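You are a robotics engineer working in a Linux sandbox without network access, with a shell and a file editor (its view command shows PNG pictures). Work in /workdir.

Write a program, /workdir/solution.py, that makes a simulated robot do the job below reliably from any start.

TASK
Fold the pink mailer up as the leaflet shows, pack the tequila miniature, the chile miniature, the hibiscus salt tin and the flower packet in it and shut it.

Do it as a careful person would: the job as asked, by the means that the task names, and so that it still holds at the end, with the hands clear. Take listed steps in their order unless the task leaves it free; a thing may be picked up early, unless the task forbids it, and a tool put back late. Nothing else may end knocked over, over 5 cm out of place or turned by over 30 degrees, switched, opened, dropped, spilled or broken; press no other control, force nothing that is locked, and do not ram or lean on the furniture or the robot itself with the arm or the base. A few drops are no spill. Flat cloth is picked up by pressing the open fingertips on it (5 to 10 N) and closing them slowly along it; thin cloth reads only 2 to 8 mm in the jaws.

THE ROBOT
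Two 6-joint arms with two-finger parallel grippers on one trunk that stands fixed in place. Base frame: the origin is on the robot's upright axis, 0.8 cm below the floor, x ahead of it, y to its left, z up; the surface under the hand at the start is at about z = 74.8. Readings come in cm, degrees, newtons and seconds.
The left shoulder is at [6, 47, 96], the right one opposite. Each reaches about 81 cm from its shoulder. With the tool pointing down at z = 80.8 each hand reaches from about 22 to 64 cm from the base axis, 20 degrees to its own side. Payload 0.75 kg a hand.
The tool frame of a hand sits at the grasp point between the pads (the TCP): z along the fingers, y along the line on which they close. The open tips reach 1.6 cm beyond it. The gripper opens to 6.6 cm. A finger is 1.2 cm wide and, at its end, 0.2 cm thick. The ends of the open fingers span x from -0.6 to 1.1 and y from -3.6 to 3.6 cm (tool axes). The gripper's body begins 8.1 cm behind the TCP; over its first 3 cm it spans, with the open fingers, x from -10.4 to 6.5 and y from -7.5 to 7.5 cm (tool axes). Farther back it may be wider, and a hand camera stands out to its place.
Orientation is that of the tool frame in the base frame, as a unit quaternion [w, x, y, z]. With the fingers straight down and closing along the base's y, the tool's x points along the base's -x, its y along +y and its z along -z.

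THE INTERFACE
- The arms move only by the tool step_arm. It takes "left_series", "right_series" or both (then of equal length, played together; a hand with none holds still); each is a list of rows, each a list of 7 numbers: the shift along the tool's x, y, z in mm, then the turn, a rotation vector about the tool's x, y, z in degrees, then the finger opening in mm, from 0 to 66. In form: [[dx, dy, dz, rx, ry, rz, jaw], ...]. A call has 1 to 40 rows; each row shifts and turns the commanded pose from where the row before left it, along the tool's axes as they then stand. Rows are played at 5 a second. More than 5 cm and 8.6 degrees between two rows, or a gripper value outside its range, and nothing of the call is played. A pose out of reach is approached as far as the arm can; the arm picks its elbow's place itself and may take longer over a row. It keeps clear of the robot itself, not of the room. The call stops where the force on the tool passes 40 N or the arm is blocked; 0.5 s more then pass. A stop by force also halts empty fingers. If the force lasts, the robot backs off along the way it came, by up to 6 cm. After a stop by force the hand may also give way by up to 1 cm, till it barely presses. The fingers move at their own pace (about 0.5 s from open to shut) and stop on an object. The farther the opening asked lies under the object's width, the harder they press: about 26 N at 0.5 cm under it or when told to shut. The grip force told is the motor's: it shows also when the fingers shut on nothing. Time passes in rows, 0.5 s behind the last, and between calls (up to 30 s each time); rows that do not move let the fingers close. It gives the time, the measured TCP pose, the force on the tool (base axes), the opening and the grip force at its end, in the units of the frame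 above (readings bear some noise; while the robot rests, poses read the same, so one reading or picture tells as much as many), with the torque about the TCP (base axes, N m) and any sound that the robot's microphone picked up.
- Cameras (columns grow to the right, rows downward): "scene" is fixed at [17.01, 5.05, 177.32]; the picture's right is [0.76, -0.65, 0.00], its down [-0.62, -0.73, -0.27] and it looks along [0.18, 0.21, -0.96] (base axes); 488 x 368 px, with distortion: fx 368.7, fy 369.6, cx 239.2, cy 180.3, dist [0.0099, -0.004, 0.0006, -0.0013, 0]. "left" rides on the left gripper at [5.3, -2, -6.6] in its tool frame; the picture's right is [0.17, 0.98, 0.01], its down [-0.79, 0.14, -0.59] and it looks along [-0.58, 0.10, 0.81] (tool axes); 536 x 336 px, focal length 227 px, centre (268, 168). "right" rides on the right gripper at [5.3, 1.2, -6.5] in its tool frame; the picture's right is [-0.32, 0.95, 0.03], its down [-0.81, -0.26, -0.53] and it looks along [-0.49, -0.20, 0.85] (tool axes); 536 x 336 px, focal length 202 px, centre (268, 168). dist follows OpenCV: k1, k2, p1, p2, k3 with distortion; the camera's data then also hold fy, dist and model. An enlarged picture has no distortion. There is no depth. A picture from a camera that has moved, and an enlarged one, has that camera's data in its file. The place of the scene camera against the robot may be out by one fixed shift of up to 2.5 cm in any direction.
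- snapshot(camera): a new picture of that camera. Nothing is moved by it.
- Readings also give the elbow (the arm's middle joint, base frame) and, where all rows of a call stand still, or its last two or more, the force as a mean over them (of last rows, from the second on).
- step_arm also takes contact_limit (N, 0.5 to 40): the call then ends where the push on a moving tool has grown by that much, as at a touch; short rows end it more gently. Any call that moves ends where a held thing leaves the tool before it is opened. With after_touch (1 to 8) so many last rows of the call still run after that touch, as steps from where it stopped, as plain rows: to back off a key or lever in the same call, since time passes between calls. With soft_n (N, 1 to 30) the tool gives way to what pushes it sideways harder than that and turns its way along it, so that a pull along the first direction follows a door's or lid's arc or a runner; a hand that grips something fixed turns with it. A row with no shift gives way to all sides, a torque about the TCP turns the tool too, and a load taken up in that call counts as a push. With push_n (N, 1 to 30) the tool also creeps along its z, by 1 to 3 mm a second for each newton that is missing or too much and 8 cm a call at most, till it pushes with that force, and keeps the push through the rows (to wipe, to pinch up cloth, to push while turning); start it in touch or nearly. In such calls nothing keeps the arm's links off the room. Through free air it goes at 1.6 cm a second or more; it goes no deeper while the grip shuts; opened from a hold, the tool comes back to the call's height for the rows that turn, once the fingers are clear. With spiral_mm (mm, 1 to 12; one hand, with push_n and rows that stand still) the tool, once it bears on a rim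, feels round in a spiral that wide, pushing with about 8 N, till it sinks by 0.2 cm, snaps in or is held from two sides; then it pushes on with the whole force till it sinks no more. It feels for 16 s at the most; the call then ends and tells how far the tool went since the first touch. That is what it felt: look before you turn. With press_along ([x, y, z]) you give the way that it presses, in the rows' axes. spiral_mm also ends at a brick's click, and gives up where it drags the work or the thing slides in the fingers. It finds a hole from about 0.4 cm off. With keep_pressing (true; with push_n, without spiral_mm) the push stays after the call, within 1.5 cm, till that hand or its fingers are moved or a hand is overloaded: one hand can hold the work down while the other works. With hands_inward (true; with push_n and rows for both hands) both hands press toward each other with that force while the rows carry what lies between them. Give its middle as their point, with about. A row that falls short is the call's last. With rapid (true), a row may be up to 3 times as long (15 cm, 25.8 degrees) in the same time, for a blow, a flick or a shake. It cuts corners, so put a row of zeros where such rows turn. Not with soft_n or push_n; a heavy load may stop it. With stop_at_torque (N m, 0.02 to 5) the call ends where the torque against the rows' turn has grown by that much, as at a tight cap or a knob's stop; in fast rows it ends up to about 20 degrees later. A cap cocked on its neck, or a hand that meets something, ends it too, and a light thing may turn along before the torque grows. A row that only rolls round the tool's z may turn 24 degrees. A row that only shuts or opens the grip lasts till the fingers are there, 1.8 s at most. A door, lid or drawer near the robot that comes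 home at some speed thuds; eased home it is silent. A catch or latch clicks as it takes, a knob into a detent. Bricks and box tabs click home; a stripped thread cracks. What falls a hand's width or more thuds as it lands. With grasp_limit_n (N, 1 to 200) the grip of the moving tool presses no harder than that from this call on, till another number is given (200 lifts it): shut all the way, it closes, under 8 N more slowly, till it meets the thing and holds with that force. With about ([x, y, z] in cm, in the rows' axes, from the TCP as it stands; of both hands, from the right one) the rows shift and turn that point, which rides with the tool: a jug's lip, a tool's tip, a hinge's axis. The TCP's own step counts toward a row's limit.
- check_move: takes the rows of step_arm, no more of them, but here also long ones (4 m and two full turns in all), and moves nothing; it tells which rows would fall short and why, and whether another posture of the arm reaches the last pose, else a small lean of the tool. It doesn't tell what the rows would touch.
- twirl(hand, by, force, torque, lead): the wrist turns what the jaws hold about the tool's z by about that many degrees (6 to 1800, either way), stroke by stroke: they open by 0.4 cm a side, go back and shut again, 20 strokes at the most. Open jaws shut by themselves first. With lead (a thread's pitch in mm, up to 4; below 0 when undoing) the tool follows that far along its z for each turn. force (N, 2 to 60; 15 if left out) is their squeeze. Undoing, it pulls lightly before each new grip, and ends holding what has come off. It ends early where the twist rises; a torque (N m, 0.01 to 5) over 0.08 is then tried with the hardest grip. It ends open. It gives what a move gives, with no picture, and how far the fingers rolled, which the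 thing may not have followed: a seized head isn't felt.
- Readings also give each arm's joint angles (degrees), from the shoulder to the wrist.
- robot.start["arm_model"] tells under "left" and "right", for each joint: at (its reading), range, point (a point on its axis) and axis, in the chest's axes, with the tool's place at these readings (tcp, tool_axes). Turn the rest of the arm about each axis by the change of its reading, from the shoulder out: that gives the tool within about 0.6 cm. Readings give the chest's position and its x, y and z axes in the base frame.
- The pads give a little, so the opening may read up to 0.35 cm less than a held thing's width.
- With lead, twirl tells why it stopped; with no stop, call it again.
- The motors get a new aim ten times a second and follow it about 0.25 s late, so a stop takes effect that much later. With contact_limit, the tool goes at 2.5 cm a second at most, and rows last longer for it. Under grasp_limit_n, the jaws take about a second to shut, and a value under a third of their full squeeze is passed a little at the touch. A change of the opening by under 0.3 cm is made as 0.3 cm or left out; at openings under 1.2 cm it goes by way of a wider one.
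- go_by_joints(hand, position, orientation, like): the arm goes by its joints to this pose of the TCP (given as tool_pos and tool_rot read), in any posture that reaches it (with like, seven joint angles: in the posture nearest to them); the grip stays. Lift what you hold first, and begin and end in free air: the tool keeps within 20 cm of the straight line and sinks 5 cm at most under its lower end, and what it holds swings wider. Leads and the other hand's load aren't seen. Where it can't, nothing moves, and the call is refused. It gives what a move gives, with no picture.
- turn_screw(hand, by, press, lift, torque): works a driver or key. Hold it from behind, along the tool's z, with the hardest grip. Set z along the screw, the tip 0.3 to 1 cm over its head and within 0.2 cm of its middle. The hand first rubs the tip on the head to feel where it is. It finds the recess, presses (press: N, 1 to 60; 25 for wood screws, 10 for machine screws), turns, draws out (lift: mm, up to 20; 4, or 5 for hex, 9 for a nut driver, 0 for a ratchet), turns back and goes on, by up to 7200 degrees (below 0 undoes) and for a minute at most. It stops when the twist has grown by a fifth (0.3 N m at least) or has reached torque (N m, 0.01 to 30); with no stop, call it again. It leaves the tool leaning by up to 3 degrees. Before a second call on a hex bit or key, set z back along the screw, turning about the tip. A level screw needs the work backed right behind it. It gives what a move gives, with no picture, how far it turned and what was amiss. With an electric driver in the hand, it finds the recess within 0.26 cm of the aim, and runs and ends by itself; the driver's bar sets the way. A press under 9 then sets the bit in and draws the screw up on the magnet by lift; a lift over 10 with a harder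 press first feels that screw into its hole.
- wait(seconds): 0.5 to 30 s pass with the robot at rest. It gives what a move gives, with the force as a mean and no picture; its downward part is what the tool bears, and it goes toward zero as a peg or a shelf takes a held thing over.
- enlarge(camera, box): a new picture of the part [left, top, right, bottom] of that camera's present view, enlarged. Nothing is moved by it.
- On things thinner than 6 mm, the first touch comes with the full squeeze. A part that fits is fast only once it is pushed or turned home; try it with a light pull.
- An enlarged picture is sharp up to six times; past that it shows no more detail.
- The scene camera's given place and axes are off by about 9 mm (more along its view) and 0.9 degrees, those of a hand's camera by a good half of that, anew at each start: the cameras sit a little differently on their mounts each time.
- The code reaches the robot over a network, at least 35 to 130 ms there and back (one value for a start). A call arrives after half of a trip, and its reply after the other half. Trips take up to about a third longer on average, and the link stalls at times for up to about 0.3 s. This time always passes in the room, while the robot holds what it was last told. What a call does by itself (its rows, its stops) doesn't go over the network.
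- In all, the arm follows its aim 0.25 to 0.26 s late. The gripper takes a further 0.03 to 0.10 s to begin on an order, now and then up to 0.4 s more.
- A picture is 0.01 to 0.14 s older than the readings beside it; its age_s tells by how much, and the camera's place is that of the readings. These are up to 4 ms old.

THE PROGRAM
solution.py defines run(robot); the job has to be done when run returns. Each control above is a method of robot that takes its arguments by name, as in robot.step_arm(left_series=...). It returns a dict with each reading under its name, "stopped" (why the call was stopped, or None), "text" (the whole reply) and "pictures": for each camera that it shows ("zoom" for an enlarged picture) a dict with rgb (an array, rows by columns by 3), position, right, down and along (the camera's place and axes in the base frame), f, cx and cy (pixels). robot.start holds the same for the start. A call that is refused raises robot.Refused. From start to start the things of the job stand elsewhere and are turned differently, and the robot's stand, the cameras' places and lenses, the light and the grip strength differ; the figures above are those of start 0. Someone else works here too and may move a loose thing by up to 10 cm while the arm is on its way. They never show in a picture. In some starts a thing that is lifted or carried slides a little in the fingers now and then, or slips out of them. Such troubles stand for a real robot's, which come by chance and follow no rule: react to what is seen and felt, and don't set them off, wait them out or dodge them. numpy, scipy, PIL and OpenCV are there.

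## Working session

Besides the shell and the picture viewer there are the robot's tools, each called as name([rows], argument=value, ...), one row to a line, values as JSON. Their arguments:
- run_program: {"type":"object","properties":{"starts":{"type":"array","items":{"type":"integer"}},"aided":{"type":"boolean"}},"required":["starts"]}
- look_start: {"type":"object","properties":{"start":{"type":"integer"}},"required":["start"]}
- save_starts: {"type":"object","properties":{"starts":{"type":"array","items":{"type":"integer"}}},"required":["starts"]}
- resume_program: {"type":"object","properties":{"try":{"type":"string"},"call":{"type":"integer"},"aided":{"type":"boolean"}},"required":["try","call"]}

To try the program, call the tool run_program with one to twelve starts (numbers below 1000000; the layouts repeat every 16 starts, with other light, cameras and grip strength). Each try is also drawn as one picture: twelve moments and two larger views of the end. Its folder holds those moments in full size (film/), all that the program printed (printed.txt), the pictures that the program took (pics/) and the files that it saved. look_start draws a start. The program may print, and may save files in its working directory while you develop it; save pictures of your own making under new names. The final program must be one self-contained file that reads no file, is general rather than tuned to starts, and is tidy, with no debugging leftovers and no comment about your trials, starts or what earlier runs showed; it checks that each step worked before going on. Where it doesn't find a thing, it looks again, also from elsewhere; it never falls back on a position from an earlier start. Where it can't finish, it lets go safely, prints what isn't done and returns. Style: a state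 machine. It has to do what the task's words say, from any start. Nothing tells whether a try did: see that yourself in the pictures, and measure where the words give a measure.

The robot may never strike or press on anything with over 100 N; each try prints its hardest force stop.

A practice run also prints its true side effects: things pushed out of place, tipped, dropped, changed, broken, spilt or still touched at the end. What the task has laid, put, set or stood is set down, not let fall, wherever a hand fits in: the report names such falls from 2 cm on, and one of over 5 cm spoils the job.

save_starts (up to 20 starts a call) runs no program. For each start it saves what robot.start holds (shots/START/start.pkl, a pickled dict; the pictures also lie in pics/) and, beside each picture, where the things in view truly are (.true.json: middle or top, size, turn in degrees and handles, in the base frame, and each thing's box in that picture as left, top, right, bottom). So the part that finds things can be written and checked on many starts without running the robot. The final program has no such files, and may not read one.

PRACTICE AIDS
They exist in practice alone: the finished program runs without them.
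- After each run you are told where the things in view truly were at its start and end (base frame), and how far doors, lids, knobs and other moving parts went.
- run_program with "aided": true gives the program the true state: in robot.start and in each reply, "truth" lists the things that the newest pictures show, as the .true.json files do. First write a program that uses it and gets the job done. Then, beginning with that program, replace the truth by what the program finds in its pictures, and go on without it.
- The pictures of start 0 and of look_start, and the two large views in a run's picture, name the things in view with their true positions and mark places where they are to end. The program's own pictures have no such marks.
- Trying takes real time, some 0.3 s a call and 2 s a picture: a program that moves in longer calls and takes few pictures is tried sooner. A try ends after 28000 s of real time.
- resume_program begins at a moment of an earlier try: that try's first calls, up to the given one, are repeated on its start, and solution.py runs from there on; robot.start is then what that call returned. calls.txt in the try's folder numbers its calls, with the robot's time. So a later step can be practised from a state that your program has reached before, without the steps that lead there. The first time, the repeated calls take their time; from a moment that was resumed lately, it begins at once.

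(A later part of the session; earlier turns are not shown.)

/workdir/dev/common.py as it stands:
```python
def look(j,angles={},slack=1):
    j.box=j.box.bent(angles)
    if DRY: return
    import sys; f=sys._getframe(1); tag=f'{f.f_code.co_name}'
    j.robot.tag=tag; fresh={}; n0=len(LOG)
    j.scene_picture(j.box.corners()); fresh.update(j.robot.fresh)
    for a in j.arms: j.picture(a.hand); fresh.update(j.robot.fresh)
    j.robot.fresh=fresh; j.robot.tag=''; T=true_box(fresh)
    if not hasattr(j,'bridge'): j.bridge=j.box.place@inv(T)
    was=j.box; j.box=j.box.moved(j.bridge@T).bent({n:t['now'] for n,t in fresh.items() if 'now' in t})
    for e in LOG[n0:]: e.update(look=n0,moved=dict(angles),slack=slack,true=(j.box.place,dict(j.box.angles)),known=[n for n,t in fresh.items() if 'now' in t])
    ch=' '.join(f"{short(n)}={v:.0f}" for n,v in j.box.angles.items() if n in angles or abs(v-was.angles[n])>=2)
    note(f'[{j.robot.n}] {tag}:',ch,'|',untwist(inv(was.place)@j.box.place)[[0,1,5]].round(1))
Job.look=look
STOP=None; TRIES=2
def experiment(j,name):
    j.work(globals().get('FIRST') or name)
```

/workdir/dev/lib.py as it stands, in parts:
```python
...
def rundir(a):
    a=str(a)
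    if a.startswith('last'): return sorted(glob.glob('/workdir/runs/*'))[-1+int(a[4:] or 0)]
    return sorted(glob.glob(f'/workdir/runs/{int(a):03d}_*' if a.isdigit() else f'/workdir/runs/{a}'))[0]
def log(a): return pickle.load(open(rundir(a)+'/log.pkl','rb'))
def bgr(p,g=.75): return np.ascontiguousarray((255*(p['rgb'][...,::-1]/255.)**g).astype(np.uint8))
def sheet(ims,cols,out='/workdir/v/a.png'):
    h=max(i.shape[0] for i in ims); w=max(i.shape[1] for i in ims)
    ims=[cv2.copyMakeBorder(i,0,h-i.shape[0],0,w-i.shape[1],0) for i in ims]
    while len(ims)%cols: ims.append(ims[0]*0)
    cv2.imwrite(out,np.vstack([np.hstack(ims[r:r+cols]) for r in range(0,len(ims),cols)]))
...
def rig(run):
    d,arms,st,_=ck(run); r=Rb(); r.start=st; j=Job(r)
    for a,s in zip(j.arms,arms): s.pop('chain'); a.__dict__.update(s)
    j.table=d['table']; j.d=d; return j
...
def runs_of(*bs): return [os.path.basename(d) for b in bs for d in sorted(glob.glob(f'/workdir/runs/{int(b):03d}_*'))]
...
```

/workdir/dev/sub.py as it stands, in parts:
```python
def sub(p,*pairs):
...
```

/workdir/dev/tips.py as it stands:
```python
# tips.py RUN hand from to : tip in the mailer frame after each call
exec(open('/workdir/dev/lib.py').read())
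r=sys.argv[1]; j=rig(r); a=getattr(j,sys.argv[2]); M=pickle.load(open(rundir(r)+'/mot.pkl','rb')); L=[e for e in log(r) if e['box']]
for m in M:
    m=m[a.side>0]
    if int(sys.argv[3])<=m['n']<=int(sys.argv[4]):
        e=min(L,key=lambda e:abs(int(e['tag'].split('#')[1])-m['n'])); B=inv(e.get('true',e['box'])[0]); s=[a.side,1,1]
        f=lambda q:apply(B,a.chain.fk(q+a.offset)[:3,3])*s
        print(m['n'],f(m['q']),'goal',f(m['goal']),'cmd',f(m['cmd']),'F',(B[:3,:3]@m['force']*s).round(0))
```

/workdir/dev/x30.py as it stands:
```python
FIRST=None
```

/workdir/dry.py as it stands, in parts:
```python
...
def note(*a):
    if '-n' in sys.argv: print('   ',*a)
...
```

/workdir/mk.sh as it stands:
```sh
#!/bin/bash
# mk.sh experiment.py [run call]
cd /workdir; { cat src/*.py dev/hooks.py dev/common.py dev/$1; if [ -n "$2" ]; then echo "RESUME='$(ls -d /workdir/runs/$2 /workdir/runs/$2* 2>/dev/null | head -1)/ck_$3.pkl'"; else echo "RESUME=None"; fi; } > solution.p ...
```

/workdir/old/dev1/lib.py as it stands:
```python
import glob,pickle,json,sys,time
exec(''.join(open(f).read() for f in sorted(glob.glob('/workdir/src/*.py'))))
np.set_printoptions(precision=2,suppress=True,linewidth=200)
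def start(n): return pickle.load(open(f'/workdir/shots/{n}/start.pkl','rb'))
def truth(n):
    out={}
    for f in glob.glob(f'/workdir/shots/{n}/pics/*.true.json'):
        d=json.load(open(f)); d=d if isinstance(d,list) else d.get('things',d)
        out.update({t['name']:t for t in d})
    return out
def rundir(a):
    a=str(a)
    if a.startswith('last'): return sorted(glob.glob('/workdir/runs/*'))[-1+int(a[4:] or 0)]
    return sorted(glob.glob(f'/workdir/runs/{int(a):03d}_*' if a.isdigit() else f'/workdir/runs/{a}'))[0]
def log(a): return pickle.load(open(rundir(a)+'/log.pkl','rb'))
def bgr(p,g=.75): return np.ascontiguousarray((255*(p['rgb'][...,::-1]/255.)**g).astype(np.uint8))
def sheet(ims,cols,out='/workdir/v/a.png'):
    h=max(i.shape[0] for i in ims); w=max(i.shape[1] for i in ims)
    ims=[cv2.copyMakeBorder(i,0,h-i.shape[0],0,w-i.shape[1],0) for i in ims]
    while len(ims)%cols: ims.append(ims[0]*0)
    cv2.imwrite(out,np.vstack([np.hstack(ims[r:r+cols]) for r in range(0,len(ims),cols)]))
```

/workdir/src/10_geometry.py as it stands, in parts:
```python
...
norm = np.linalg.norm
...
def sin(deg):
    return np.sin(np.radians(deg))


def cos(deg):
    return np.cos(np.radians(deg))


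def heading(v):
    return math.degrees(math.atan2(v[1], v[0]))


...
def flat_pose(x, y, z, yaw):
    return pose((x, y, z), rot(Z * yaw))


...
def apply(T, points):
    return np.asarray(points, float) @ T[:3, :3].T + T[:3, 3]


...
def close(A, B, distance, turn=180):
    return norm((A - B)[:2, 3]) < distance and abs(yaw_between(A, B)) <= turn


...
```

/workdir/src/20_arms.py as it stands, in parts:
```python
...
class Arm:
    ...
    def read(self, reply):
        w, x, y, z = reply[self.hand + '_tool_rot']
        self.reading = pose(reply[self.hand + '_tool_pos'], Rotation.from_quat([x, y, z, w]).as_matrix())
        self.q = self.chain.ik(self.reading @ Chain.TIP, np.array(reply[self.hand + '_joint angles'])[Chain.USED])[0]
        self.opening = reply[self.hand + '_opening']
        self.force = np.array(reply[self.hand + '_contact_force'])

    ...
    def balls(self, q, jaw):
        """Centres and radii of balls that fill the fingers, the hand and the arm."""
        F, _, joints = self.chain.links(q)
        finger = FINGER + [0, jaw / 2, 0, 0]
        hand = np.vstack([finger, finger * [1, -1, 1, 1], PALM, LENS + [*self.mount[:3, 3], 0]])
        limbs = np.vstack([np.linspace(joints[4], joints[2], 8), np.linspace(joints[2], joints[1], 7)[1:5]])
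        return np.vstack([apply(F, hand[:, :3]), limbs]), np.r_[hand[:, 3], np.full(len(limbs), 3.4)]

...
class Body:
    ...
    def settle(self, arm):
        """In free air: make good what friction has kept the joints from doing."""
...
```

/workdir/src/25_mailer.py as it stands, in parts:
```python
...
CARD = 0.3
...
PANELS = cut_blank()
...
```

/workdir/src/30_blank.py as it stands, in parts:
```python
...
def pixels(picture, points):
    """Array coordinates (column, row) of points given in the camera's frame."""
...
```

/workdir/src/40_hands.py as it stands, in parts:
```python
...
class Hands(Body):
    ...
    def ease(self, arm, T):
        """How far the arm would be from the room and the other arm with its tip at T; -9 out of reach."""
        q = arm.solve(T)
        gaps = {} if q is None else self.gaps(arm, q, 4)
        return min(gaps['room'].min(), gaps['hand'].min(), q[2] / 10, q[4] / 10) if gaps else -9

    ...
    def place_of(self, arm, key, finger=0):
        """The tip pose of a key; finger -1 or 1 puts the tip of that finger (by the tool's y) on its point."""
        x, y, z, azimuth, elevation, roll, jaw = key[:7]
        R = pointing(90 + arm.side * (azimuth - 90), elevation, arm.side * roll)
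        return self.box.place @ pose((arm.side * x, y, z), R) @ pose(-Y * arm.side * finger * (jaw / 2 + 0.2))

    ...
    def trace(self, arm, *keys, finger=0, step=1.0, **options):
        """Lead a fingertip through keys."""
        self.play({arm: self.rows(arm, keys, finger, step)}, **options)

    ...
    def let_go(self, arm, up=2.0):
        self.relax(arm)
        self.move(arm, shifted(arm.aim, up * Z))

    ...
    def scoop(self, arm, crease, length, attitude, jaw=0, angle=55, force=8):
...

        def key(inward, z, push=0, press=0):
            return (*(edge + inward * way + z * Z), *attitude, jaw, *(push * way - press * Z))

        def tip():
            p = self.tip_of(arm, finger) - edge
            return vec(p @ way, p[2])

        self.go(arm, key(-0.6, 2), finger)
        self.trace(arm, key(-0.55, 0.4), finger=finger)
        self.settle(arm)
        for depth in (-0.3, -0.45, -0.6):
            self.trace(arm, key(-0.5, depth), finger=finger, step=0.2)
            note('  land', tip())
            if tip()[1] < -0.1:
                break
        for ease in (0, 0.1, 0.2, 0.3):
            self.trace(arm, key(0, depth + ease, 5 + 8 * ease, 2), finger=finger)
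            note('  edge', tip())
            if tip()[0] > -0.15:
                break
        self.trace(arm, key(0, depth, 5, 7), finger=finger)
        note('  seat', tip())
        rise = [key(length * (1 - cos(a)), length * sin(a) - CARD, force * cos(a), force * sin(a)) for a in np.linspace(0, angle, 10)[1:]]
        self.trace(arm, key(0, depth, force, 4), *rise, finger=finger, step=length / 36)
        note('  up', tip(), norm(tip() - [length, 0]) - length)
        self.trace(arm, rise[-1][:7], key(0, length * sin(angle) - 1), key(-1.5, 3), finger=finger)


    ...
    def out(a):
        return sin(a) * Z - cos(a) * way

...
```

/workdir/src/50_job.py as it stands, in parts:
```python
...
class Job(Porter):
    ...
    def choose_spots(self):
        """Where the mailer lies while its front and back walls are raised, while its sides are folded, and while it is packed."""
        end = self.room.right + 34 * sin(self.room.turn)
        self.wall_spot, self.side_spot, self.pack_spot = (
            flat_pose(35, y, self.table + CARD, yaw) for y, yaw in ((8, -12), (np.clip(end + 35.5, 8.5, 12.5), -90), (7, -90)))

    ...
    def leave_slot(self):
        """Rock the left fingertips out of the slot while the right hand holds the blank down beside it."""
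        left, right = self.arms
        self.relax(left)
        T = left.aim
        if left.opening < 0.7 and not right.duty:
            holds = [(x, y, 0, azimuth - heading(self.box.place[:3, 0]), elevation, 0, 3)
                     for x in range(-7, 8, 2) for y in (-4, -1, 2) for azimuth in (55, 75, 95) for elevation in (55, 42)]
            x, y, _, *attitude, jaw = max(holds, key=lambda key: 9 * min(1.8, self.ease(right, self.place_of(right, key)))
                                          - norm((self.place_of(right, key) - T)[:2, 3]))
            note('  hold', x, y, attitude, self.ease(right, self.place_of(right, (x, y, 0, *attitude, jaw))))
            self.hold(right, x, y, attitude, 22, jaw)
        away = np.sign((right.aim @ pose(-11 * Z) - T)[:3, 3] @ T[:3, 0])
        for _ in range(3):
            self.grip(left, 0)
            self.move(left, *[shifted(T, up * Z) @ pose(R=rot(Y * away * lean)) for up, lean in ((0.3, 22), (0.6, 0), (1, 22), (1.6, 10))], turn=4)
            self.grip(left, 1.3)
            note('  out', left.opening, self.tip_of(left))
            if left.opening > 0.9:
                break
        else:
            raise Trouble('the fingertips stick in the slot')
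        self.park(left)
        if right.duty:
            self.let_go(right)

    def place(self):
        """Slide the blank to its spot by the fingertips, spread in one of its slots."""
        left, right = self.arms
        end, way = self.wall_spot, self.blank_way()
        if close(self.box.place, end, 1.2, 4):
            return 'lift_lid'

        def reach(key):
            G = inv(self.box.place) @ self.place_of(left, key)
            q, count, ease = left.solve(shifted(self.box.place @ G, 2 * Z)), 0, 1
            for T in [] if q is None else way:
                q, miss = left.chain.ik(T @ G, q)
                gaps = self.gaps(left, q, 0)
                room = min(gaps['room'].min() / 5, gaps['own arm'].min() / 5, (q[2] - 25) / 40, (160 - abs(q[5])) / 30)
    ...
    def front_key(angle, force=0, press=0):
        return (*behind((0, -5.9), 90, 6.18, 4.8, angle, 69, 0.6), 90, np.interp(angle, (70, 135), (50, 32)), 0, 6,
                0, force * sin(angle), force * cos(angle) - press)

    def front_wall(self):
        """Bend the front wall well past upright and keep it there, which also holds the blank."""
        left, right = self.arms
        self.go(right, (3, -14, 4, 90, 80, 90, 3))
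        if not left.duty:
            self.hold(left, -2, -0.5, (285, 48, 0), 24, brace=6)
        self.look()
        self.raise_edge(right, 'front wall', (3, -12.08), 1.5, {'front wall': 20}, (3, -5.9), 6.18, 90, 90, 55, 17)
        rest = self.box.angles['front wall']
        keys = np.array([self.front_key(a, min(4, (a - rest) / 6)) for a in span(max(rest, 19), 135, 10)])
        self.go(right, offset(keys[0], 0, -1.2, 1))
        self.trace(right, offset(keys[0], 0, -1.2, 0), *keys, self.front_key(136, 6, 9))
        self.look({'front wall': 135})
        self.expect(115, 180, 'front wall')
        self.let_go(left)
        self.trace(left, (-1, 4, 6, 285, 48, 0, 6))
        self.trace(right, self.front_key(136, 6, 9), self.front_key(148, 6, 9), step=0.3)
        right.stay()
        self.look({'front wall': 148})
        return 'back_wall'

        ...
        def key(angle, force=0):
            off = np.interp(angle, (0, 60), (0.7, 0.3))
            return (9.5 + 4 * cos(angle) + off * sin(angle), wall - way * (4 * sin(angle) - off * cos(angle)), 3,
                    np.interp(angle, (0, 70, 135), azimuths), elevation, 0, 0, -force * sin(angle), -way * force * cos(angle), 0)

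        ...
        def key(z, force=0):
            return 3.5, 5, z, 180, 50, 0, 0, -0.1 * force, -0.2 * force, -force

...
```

```bash
cd /workdir && cat > dev/t14.py <<'EOF'
exec(open('/workdir/dev/lib.py').read())
def gap(j,ql,qr,ol=6,orr=3):
    a,ra=j.left.balls(ql+j.left.offset,ol); b,rb=j.right.balls(qr+j.right.offset,orr); D=norm(a[:,None]-b,axis=2)-ra[:,None]-rb
    i,k=np.unravel_index(D.argmin(),D.shape); return float(round(D.min(),2)),int(i),int(k)
for r,ns in (('075_start18',[193,194,222,223,224,228,229]),('075_start12',range(284,288)),('075_start13',[401,402,416,417,418,422,423,439,440]),('075_start10',range(160,166))):
    j=rig(r); M=pickle.load(open(rundir(r)+'/mot.pkl','rb')); print(r)
    for l,m in M:
        if l['n'] in ns: print(l['n'],'true',gap(j,l['q'],m['q']),'goal',gap(j,l['q'],m['goal']),'cmd',gap(j,l['q'],m['cmd']),l['force'],m['force'])
EOF
python3 dev/t14.py; python3 dev/tips.py 075_start13 right 417 440;  python3 dev/tips.py 075_start18 right 192 196; python3 dev/tips.py 075_start18 left 192 196
```

```text
075_start18
193 true (4.6, 35, 33) goal (4.44, 35, 33) cmd (4.28, 35, 28) [-4.1 13.1 27.4] [ -7.1 -16.8  12.9]
194 true (1.68, 35, 33) goal (1.09, 35, 33) cmd (-0.03, 35, 28) [ 3.3 -1.6  2.3] [ 3.7  5.9 -0.3]
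222 true (4.47, 35, 33) goal (4.59, 35, 33) cmd (4.2, 35, 28) [ 3.6  4.8 24.4] [ -4.2 -11.2  11.7]
223 true (1.55, 35, 33) goal (1.12, 35, 33) cmd (-0.13, 35, 28) [ 4.4  5.2 24.5] [ -5.8 -18.3   2.8]
224 true (5.43, 35, 33) goal (5.09, 35, 33) cmd (5.21, 35, 33) [ 4.1  5.2 25.1] [ 6.9  9.6 -3.9]
228 true (11.71, 36, 36) goal (11.26, 36, 36) cmd (11.47, 36, 36) [ 3.3  5.1 24.3] [2.  0.6 1.5]
229 true (3.86, 13, 0) goal (3.63, 13, 0) cmd (3.63, 12, 0) [ 4.9  5.1 25.4] [-2.4 -5.4 10.4]
075_start12
284 true (3.96, 35, 33) goal (3.98, 35, 33) cmd (3.37, 35, 28) [-1.3 12.4 30.1] [-12.  -21.9  12.4]
285 true (3.94, 35, 33) goal (3.98, 35, 33) cmd (3.88, 35, 28) [-1.9 11.1 29.6] [-10.  -18.3  15.6]
286 true (1.51, 35, 33) goal (0.32, 35, 33) cmd (-0.8, 35, 28) [ 1.1 -0.3  2. ] [ 3.7  4.7 -0.7]
287 true (1.52, 35, 33) goal (1.43, 35, 33) cmd (1.43, 35, 33) [ 9.5  1.8 24.1] [2.8 4.7 0.3]
075_start13
401 true (-1.88, 35, 28) goal (-0.42, 35, 33) cmd (-1.83, 35, 28) [ 0.9  7.9 20.3] [-10.2 -14.    0.1]
402 true (3.08, 35, 33) goal (3.5, 35, 33) cmd (3.39, 35, 33) [ 0.1  6.9 20. ] [ 7.3 10.7 -3.9]
416 true (5.48, 35, 33) goal (5.56, 35, 33) cmd (5.09, 35, 28) [ 0.9  8.3 20.3] [ -8.7 -19.9  18. ]
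417 true (2.65, 35, 33) goal (2.33, 35, 33) cmd (1.0, 35, 28) [ 0.9  8.8 21.5] [-11.  -26.4  10.2]
418 true (5.91, 35, 33) goal (6.37, 35, 33) cmd (6.3, 35, 33) [-0.7  9.5 20.4] [ 5.7  9.  -3.3]
422 true (9.76, 0, 12) goal (10.23, 36, 36) cmd (10.28, 36, 36) [ 0.3  7.6 21.2] [0.8 1.3 3.4]
423 true (2.89, 14, 0) goal (2.86, 14, 0) cmd (2.45, 12, 12) [-0.1  0.6  2. ] [-0.8 -1.5  2.1]
439 true (6.91, 36, 35) goal (6.88, 36, 35) cmd (6.79, 36, 35) [ 0.5  8.2 22.9] [1.3 1.9 3. ]
440 true (2.76, 14, 0) goal (2.6, 14, 0) cmd (2.3, 12, 12) [ 0.4  9.6 21.2] [-11.7 -25.3  25.2]
075_start10
160 true (1.6, 35, 33) goal (0.96, 36, 33) cmd (-0.16, 35, 28) [ 3.   7.  24.5] [-12.1 -29.7   8.4]
161 true (4.94, 35, 33) goal (4.91, 35, 33) cmd (5.07, 35, 33) [ 3.2  6.6 24.1] [ 6.4 10.1 -3.1]
165 true (3.74, 35, 33) goal (3.58, 35, 33) cmd (3.59, 35, 33) [ 2.2  6.  23.9] [-5.9 -9.6  2.2]
417 [  3.14 -10.8    3.37] goal [ 2.86 -9.92  4.76] cmd [ 0.93 -8.86  3.52] F [ -7. -28.  10.]
418 [  2.95 -13.59   2.81] goal [  2.78 -14.05   3.  ] cmd [  3.06 -13.89   3.61] F [ 4. 10. -3.]
422 [  0.27 -12.53   1.4 ] goal [ -0.   -13.01   1.36] cmd [  0.09 -13.31   0.75] F [1. 1. 3.]
423 [ 0.6  -3.06  3.59] goal [-0.   -2.86  3.62] cmd [-0.87 -3.27  1.44] F [-1. -2.  2.]
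424 [ 0.62 -3.07  3.59] goal [ 0.6  -3.06  3.59] cmd [ 0.6  -3.06  3.59] F [-1. -3.  3.]
425 [ 0.49 -3.34  3.59] goal [ 0.49 -3.34  3.59] cmd [ 0.67 -3.12  3.85] F [-1. -3.  1.]
426 [ 0.29 -3.29  3.61] goal [ 0.49 -3.34  3.59] cmd [ 0.67 -3.12  3.85] F [-3. -7.  4.]
427 [ 0.56 -7.41  6.24] goal [ 0.49 -7.56  6.27] cmd [ 0.72 -7.43  6.99] F [ 4.  7. -5.]
431 [ -5.33 -33.77  34.74] goal [ -5.17 -33.34  34.28] cmd [ -5.18 -33.32  35.1 ] F [ 2.  1. -3.]
435 [  3.13 -13.92   3.99] goal [  3. -14.   4.] cmd [  3.09 -13.63   3.79] F [-4. -7.  2.]
439 [ 0.22 -9.05  5.37] goal [-0.   -9.05  5.28] cmd [-0.11 -9.2   4.63] F [1. 2. 3.]
440 [ 0.06 -3.11  3.73] goal [-0.06 -2.94  3.62] cmd [-0.91 -3.37  1.42] F [ -8. -27.  25.]
192 [  3.04 -10.61  -0.02] goal [  3.   -10.4    0.24] cmd [ 2.13 -8.75  1.37] F [ 0. -9. -2.]
193 [  2.9  -10.73  -0.07] goal [  2.86 -10.5   -0.06] cmd [ 2.02 -9.93 -0.69] F [ -4. -18.  13.]
194 [ 2.82 -9.16  3.21] goal [ 2.88 -7.86  5.  ] cmd [ 1.11 -7.    3.74] F [ 2.  7. -0.]
195 [ 2.97 -9.28  3.17] goal [ 2.82 -9.16  3.21] cmd [ 2.82 -9.16  3.21] F [ 2.  7. -2.]
196 [ 2.92 -9.37  3.17] goal [ 2.97 -9.28  3.17] cmd [ 3.06 -9.22  3.28] F [ 1.  4. -1.]
192 [-2.23 -0.49  0.48] goal [-1.97 -0.44  0.1 ] cmd [-0.07 -0.87 -2.32] F [ 7. 12. 28.]
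193 [-2.17 -0.58  0.48] goal [-1.9  -0.54  0.1 ] cmd [ 0.   -0.96 -2.32] F [ 7. 12. 27.]
194 [-2.19 -0.56  0.53] goal [-1.9  -0.54  0.1 ] cmd [ 0.   -0.96 -2.32] F [-4. -1.  2.]
195 [-2.25 -0.52  0.49] goal [-1.9  -0.54  0.1 ] cmd [ 0.31 -0.53 -2.61] F [-4.  4. 24.]
196 [-2.25 -0.52  0.49] goal [-1.9  -0.54  0.1 ] cmd [ 0.31 -0.53 -2.61] F [-3.  5. 23.]
```

```bash
cd /workdir && cat > dev/forces.py <<'EOF'
exec(open('/workdir/dev/lib.py').read())
import re
for r in runs_of(*sys.argv[2:]):
    M=pickle.load(open(rundir(r)+'/mot.pkl','rb')); S=[(int(n),s) for s,n in re.findall(r'=== (\w+) at call (\d+)',open(rundir(r)+'/out.txt').read())]; out={}
    for ms in M:
        for h,m in zip('LR',ms):
            f=norm(m['force'])
            if f>float(sys.argv[1]):
                k=h+' '+([s for n,s in S if n<m['n']] or ['cal'])[-1]; out[k]=max(out.get(k,(0,)),(round(f),m['n']))
    print(r,out)
EOF
python3 dev/forces.py 27 75
```

```text
075_start10 {'R front_wall': (34, 173), 'L back_wall': (27, 215)}
075_start11 {'L front_wall': (31, 206), 'R front_wall': (35, 206)}
075_start12 {'L front_wall': (34, 273), 'R front_wall': (30, 310), 'L back_wall': (27, 339)}
075_start13 {'R front_wall': (38, 440), 'L back_wall': (27, 463)}
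075_start15 {'L front_wall': (36, 192), 'R front_wall': (34, 191), 'L back_wall': (27, 236)}
075_start16 {'L front_wall': (31, 237), 'R front_wall': (29, 237)}
075_start18 {'L front_wall': (32, 192), 'L back_wall': (28, 252)}
075_start4 {'L front_wall': (32, 158), 'R front_wall': (32, 157)}
075_start6 {'R front_wall': (31, 194)}
075_start9 {'L lift_lid': (31, 208), 'L front_wall': (30, 270), 'L back_wall': (28, 305)}
```

```bash
cd /workdir && mkdir -p old/v6 && cp src/* old/v6/ && cat dev/sub.py && python3 - <<'EOF'
exec(open('dev/sub.py').read())
sub('40','''        def key(inward, z, push=0, press=0):
            return (*(edge + inward * way + z * Z), *attitude, jaw, *(push * way - press * Z))
''','''        def key(inward, z, push=0, press=0, lean=0):
            return (*(edge + inward * way + z * Z), *(attitude - lean * Y), jaw, *(push * way - press * Z))

        def arc(a):
            push = np.interp(a, (10, 30), (force, min(force, 11)))
            return key(length * (1 - cos(a)), length * sin(a) - CARD, push * cos(a), push * sin(a), max(0, a - 15) / 3)
''','''        self.trace(arm, key(-0.55, 0.4), finger=finger)
        self.settle(arm)
        for depth in (-0.3, -0.45, -0.6):
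            self.trace(arm, key(-0.5, depth), finger=finger, step=0.2)
            note('  land', tip())
            if tip()[1] < -0.1:
                break
''','''        inward = -0.55
        for _ in range(3):
            self.trace(arm, key(inward, 0.4), finger=finger)
            self.settle(arm)
            for depth in (-0.3, -0.45, -0.6):
                self.trace(arm, key(inward, depth), finger=finger, step=0.2)
                note('  land', tip())
                if tip()[1] < -0.1 or tip()[0] > -0.25:
                    break
            if tip()[0] < -0.25:
                break
            inward -= tip()[0] + 0.6
''','''[key(length * (1 - cos(a)), length * sin(a) - CARD, force * cos(a), force * sin(a)) for a in''','''[arc(a) for a in''',
'''key(0, length * sin(angle) - 1), key(-1.5, 3)''','''key(0, length * sin(angle) - 1, lean=6), key(-1.5, 3)''')
sub('50','''flat_pose(35, y, self.table + CARD, yaw) for y, yaw in ((8, -12), (np.clip(end + 35.5, 8.5, 12.5), -90), (7, -90)))''',
'''flat_pose(x, y, self.table + CARD, yaw) for x, y, yaw in ((35, 8, -12), (35, np.clip(end + 35.5, 8.5, 12.5), -90), (36.5, 6, -90)))''',
('''            holds = [(x, y, 0, azimuth''','''            note('  hold\''''),
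'''            holds = [(x, y, 0, azimuth - heading(self.box.place[:3, 0]), elevation, 0, 3)
                     for x in range(-5, 6) for y in (-3, -1, 1) for azimuth in (55, 75, 95) for elevation in (55, 42)]
            x, y, _, *attitude, jaw = max(holds, key=lambda key: 9 * min(4, self.ease(right, self.place_of(right, key)))
                                          - norm((self.place_of(right, key) - T)[:2, 3]))
''',
'''        if close(self.box.place, end, 1.2, 4):
            return 'lift_lid\'''','''        if right.duty:
            self.let_go(right)
        if close(self.box.place, end, 1.2, 4):
            return 'lift_lid\'''',
'''(285, 48, 0), 24, brace=6)''','''(285, 48, 0), 22, brace=5)''','''6.18, 90, 90, 55, 17)''','''6.18, 90, 90, 55, 15)''',
'''self.front_key(136, 6, 9))
        self.look''','''self.front_key(136, 5, 9))
        self.look''','''self.front_key(136, 6, 9), self.front_key(148, 6, 9)''','''self.front_key(136, 5, 9), self.front_key(148, 6, 9)''')
sub('40','''gaps['hand'].min(), q[2] / 10, q[4] / 10)''','''gaps['hand'].min(), q[2] / 5, q[4] / 5)''')
EOF
grep -n "self.ease" src/*; cat dryall.sh dry.py
```

```text
def sub(p,*pairs):
    import glob
    p=glob.glob('/workdir/src/'+p+'*')[0] if p[0].isdigit() else '/workdir/'+p
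    s=open(p).read()
    for a,b in zip(pairs[::2],pairs[1::2]):
        if isinstance(a,tuple):
            i=s.index(a[0]); k=s.index(a[1],i) if a[1] else len(s); s=s[:i]+b+s[k:]
        else:
            assert s.count(a)==1,(s.count(a),a); s=s.replace(a,b)
    open(p,'w').write(s)
src/50_job.py:104:            x, y, _, *attitude, jaw = max(holds, key=lambda key: 9 * min(4, self.ease(right, self.place_of(right, key)))
src/50_job.py:106:            note('  hold', x, y, attitude, self.ease(right, self.place_of(right, (x, y, 0, *attitude, jaw))))
#!/bin/bash
# dryall.sh state pattern runs...
cd /workdir; st=$1; pat=$2; shift 2
for s in "$@"; do c=$(grep -m1 "=== $st" runs/$s/out.txt | awk '{print $5}' | tr -d ,); echo "## $s"; ./mk.sh x30.py $s $c; ./dry.py -q -n 2>&1 | grep -E "$pat" | cut -c1-150; done
#!/usr/bin/env python3
# dry run of solution.py from its checkpoint, no physics: prints clearances per call
import sys,types
src=open('/workdir/solution.py').read(); exec(src)
QUIET='-q' in sys.argv
def note(*a):
    if '-n' in sys.argv: print('   ',*a)
def peek(*a,**k): pass
see_truth=state=peek
def keep(j,name): print('==',name)
DRY=True
class R:
    Refused=KeyError
    start={}; n=0; clock=0; fresh={}; truth={}; tag=''
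    def wait(s,**k): pass
    def snapshot(s,**k): pass
def part(i): return 'tip' if i<24 and i%6<2 else 'fing' if i<24 else 'rail' if i<34 else 'brkt' if i<37 else 'motor' if i<39 else 'cam' if i<41 else 'arm'
def play(self,plan,**o):
    f=sys._getframe(1); who=f.f_code.co_name
    while f.f_code.co_name in('trace','move','travel','go','grip','park'): f=f.f_back
    for arm,rows in plan.items():
        G=[self.gaps(arm,q,jw) for q,jw,_ in rows]; Q=np.array([r[0] for r in rows]); msg=[]
        for k in G[0]:
            g=np.array([x[k] for x in G])
            if k in('mailer','table') and who not in('travel','park'): g[:,[i for i in range(24) if i%6<(2 if k=='table' else 4)]]=9
            r,i=np.unravel_index(g.argmin(),g.shape)
            if g[r,i]<(.3 if k=='table' else -.5 if part(i) in('fing','tip') else 1): msg.append(f'{k}:{part(i)} {g[r,i]:.1f}@{r}')
        if abs(Q[:,4]).min()<14: msg.append(f'q5 {abs(Q[:,4]).min():.0f}')
        if Q[:,2].min()<35: msg.append(f'elbow {Q[:,2].min():.0f}')
        R.clock+=.6+.2*len(rows)
        if msg or not QUIET: print(f'{f.f_code.co_name}:{f.f_lineno} {who} {arm.hand[0]} n={len(rows)}',Q[-1].round().astype(int),*msg)
        self.heard+='click'; arm.goal,arm.jaw,arm.push=rows[-1]; arm.q=arm.goal-arm.offset; arm.lim=o.get('grasp_limit_n',getattr(arm,'lim',200)); arm.opening=arm.jaw if arm.jaw>1.35 or f.f_code.co_name=='leave_slot' else .2 if arm.lim>99 else 4.3
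Body.play=play; Body.wait=lambda s,t:0; Job.expect=Job.confirm=lambda *a,**k:0
j,name=restore(R(),RESUME); experiment(j,name); print('time',R.clock,'cpu',time.process_time())
```

```bash
cd /workdir && sed -i 's/^STOP=None/STOP="back_wall"/' dev/common.py && ./dryall.sh place "hold|hand:|TROUBLE|Error|time" 075_start12 075_start13; sed -i 's/^STOP="back_wall"/STOP=None/' dev/common.py;  ./dryall.sh shift_box "pack |aside|hand:|room:|own|elbow|q5|TROUBLE|Error|time" 075_start12 075_start13 075_start4 075_start9 | cut -c1-120
```

```text
## 075_start12
      hold 5 -3 [87.0, 42, 0] 3.656947796203864
hold:1000 trace r n=9 [  51   48   91  103   18 -121] mailer:cam 1.0@2
time 107.59999999999998 cpu 2.154126529
## 075_start13
      hold -3 1 [67.0, 55, 0] 3.4233231011965835
time 106.59999999999998 cpu 2.28268734
## 075_start12
    pack tequila miniature [ 53.51 -15.09 103.  ] 2.7639160723313676
take_up:1267 travel r n=17 [ 38  60  34 -11  91 -65] elbow 34
take_up:1269 move r n=6 [ 38  64  37 -11  84 -63] elbow 35
      down 4.3 [ 0.   0.  -0.1  0.  -0.   0. ]
    pack chile miniature [23.5 -9.5 54. ] 1.110253025968989
      down 4.3 [ 0.   0.  -0.1  0.  -0.   0. ]
    pack hibiscus salt tin [53.4 41.4  0. ] 2.9338356604502733
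      down 4.3 [-0.  -0.  -0.1 -0.   0.  -0. ]
    pack flower packet [ 39.78  50.81 146.  ] 2.5929550455543584
      down 4.3 [-0.   0.  -0.1 -0.   0.  -0. ]
time 212.80000000000007 cpu 7.782498248
## 075_start13
    pack tequila miniature [ 44.31 -21.39 -54.  ] 2.8290675739208906
      down 4.3 [-0.  -0.  -0.1 -0.   0.   0. ]
    pack chile miniature [49.93 45.27 39.  ] 2.9446302646685076
      down 4.3 [-0.   0.  -0.1 -0.   0.  -0. ]
    pack hibiscus salt tin [ 51.2 -15.8   0. ] 2.732494535697595
      down 4.3 [-0.  -0.  -0.1 -0.   0.   0. ]
    pack flower packet [ 34.85  46.31 114.  ] 2.659330493399744
      down 4.3 [-0.   0.  -0.1 -0.   0.  -0. ]
unpinch:1026 move l n=4 [ 78  26 125 -84  58 146] room:cam 0.7@3
leave_wing:1840 move l n=9 [ 74  12 142 -89  56 149] room:cam 0.9@0
unpinch:1026 move r n=4 [ 81  39  96 -73  63 128] room:cam 0.8@3
time 207.80000000000004 cpu 3.496251849
## 075_start4
    pack tequila miniature [  30.   54. -135.] 2.6717261325074095
      down 4.3 [ 0.  -0.  -0.1  0.  -0.  -0. ]
    pack chile miniature [  24.    -15.86 -139.  ] 1.6736683187274424
      down 4.3 [-0.  -0.  -0.1 -0.   0.   0. ]
    pack hibiscus salt tin [ 56.5 -10.9   0. ] 0.8271319340125061
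take_up:1267 travel r n=39 [  36   53   48   -2   66 -144] room:rail 1.0@37
      down 4.3 [-0.  -0.  -0.1 -0.   0.   0. ]
    pack flower packet [ 43.5   47.23 -23.  ] 1.7473558323711178
set_down:1321 set_down l n=67 [  56   35   92  -14   46 -115] mailer:brkt 1.0@28
      down 4.3 [-0.   0.  -0.1 -0.   0.  -0. ]
time 226.2000000000001 cpu 23.451874283
## 075_start9
    pack tequila miniature [ 25.09  50.23 156.  ] 2.4588935895828152
      down 4.3 [-0.   0.  -0.1 -0.   0.  -0. ]
    pack chile miniature [ 55.15 -15.36 133.  ] 0.8699357195128523
take_up:1267 travel r n=31 [31 60 34  7 88 77] elbow 34
take_up:1269 move r n=6 [30 64 37  7 81 76] elbow 35
set_down:1321 set_down r n=74 [  61   58   50   -7   68 -117] mailer:cam 1.0@73
set_down:1323 move r n=3 [  61   59   50   -7   67 -117] mailer:cam 0.9@2
      down 4.3 [-0.  -0.  -0.1 -0.   0.   0. ]
set_down:1328 grip r n=2 [  61   59   50   -7   67 -117] mailer:cam 0.9@0
    pack hibiscus salt tin [40.9 48.6  0. ] 2.924968587685672
      down 4.3 [-0.  -0.  -0.1 -0.   0.  -0. ]
    pack flower packet [ 45.87 -18.45  24.  ] 2.03496621943721
      down 4.3 [-0.  -0.  -0.1 -0.   0.   0. ]
time 219.60000000000005 cpu 17.111253455
```

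```bash
cd /workdir && cat > dev/looks.py <<'EOF'
exec(open('/workdir/dev/lib.py').read())
def short(n): return ''.join(w[0] for w in n.split()).upper() if n!='lid' else 'LID'
def looks(r):
    G={}
    for e in log(r):
        if 'look' in e: G.setdefault(e['look'],[]).append(e)
    return list(G.values())
def label(g): return g[0]['tag'].split()[0]+' '+','.join(short(n) for n in g[0]['moved'])
def wire(im,eye,box,col=(0,255,0)):
    for n,p in PANELS.items():
        P=apply(box.frames[n],np.c_[p.corners,np.zeros(len(p.corners))])
        if (apply(eye.inverse,P)[:,2]>1).all(): cv2.polylines(im,[np.round(eye.pixels(P)*8).astype(np.int32)],True,col,1,cv2.LINE_AA,3)
EOF
cat > dev/t15.py <<'EOF'
exec(open('/workdir/dev/looks.py').read())
r=sys.argv[1]; G=looks(r)
if len(sys.argv)==2:
    print('; '.join(f'{i} {label(g)}' for i,g in enumerate(G)))
else:
    ims=[]
    for i in sys.argv[2:]:
        for e in G[int(i)]:
            im=bgr(e['pic']); cv2.putText(im,f"{i} {label([e])} {e['cam']}",(4,14),0,.45,(0,255,255),1); ims.append(im)
    sheet(ims,3)
EOF
python3 dev/t15.py 075_start4; python3 dev/t15.py 075_start4 7 9 13 14
```

```text
0 explore ; 1 place ; 2 haul ; 3 haul ; 4 haul ; 5 place ; 6 lift_lid ; 7 raise_edge LID; 8 front_wall ; 9 raise_edge FW; 10 front_wall FW; 11 front_wall FW; 12 back_wall ; 13 back_wall BW,LID; 14 back_wall BW,LID; 15 back_wall FW; 16 turn ; 17 turn ; 18 haul ; 19 haul ; 20 turn ; 21 front_ear FW; 22 fold_ear RFE; 23 front_ear FW; 24 steady BW; 25 fold_ear RBE; 26 raise_edge RWT,RIW; 27 raise_side ROW,RWT,RIW; 28 raise_side ROW,RWT,RIW,RFE,RBE; 29 roll_side RWT,RIW,FW,BW; 30 roll_side RWT,RIW; 31 steady ; 32 fold_ear LFE; 33 fold_ear LBE; 34 raise_edge LWT,LIW; 35 raise_side LOW,LWT,LIW; 36 raise_side LOW,LWT,LIW,LFE,LBE; 37 roll_side LWT,LIW,FW,BW;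 38 roll_side LWT,LIW; 39 haul ; 40 shift_box ; 41 pack ; 42 recover ; 43 recover ; 44 pack ; 45 pack ; 46 pack ; 47 pack ; 48 wings ; 49 wings LID,LLW,RLW; 50 tuck ; 51 tuck LID; 52 hold_hinge ; 53 tuck LID,TF; 54 shut LID,TF; 55 shut LID
```

View /workdir/v/a.png

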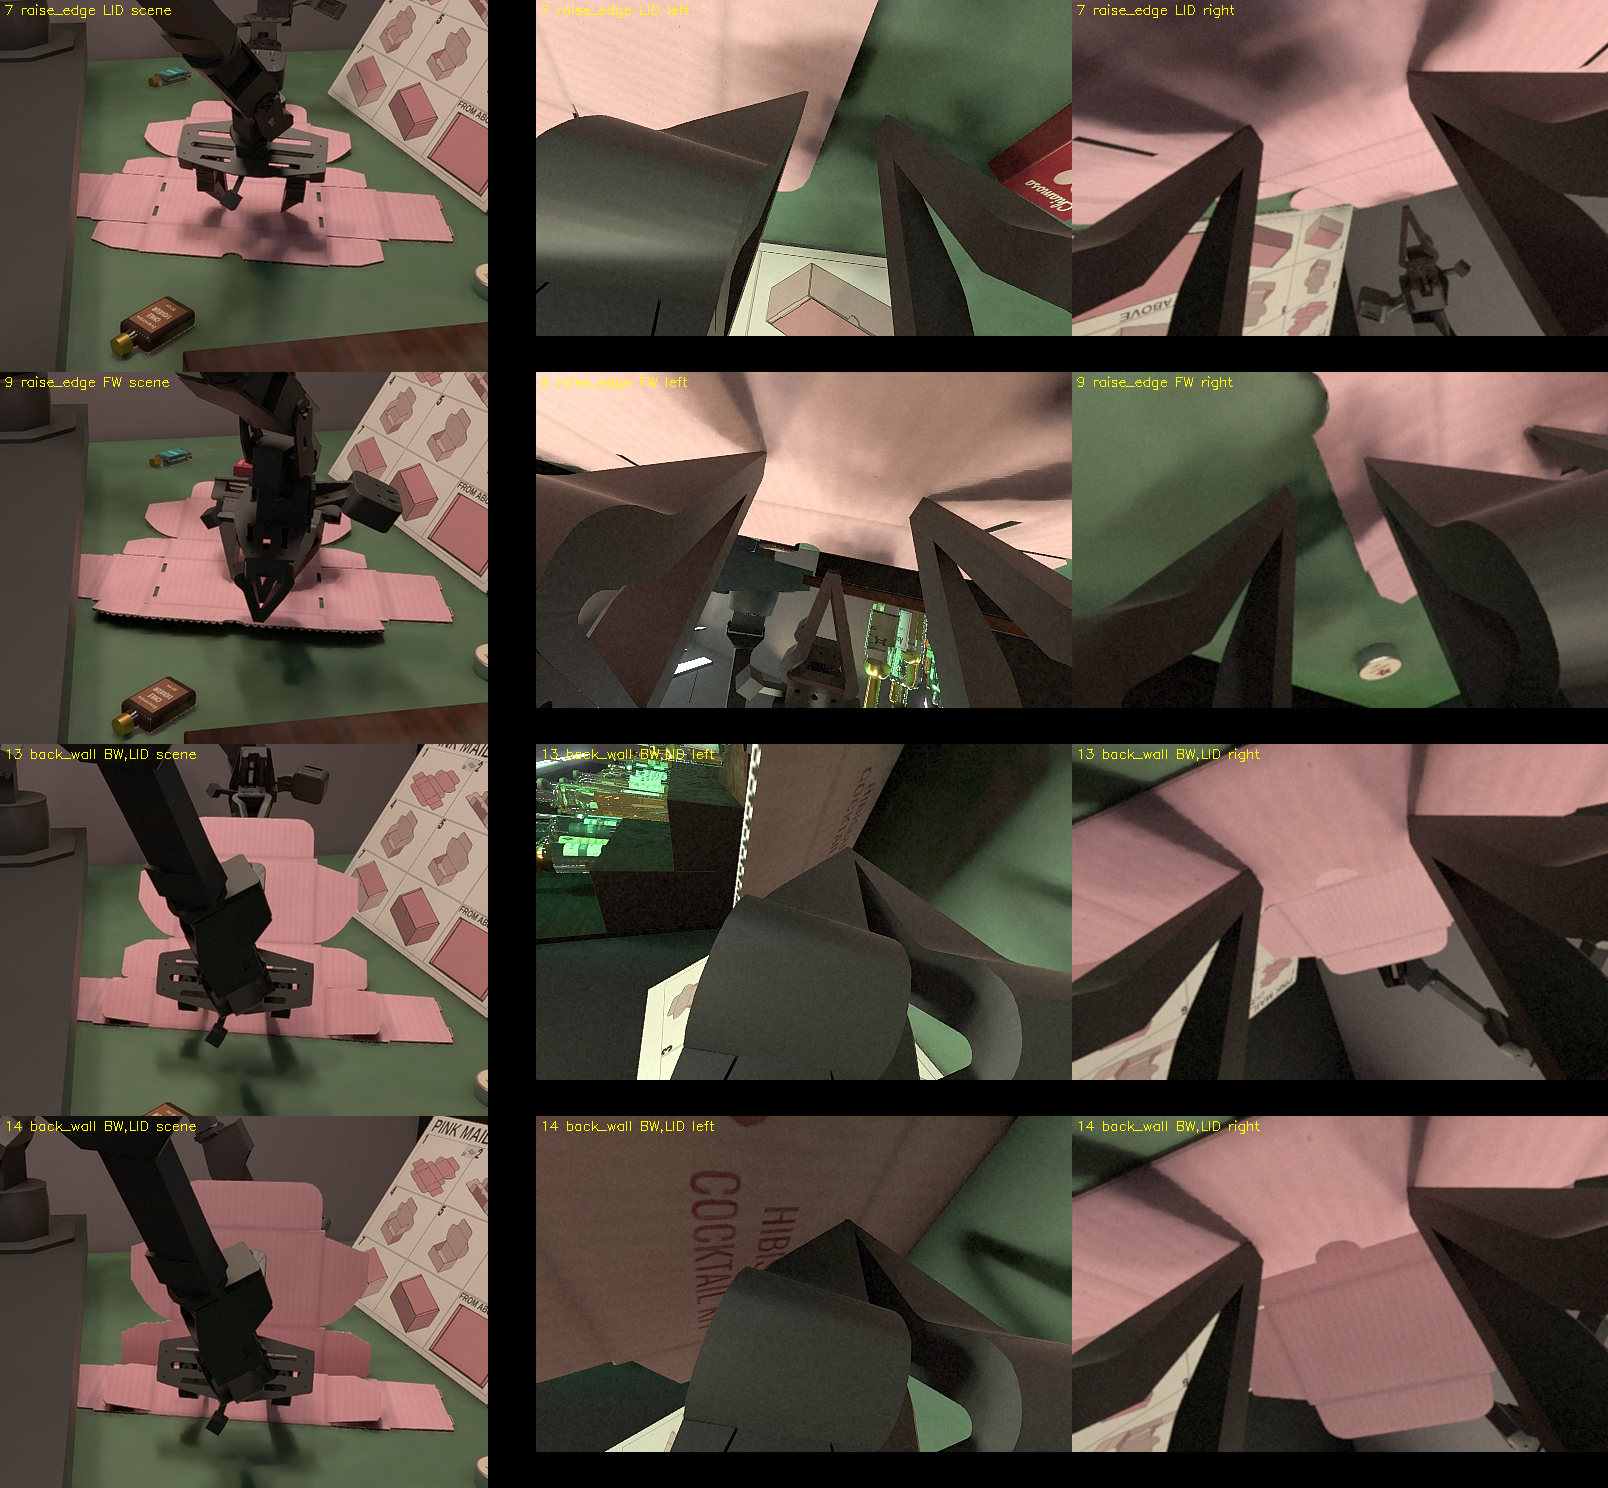

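```bash
cd /workdir && python3 dev/t15.py 075_start4 22 30 44 54 && cp v/a.png v/b.png; python3 dev/t15.py 075_start11 | tr ';' '\n' | grep -n "fold_ear RFE\|roll_side LWT,LIW$\|pack\|shut" | tr '\n' ' '; python3 dev/t15.py 075_start11 23 39 43 53
```

```text
24: 23 fold_ear RFE 40: 39 roll_side LWT,LIW 43: 42 pack  44: 43 pack  45: 44 pack  46: 45 pack  47: 46 pack  54: 53 shut LID,TF 55: 54 shut LID 
```

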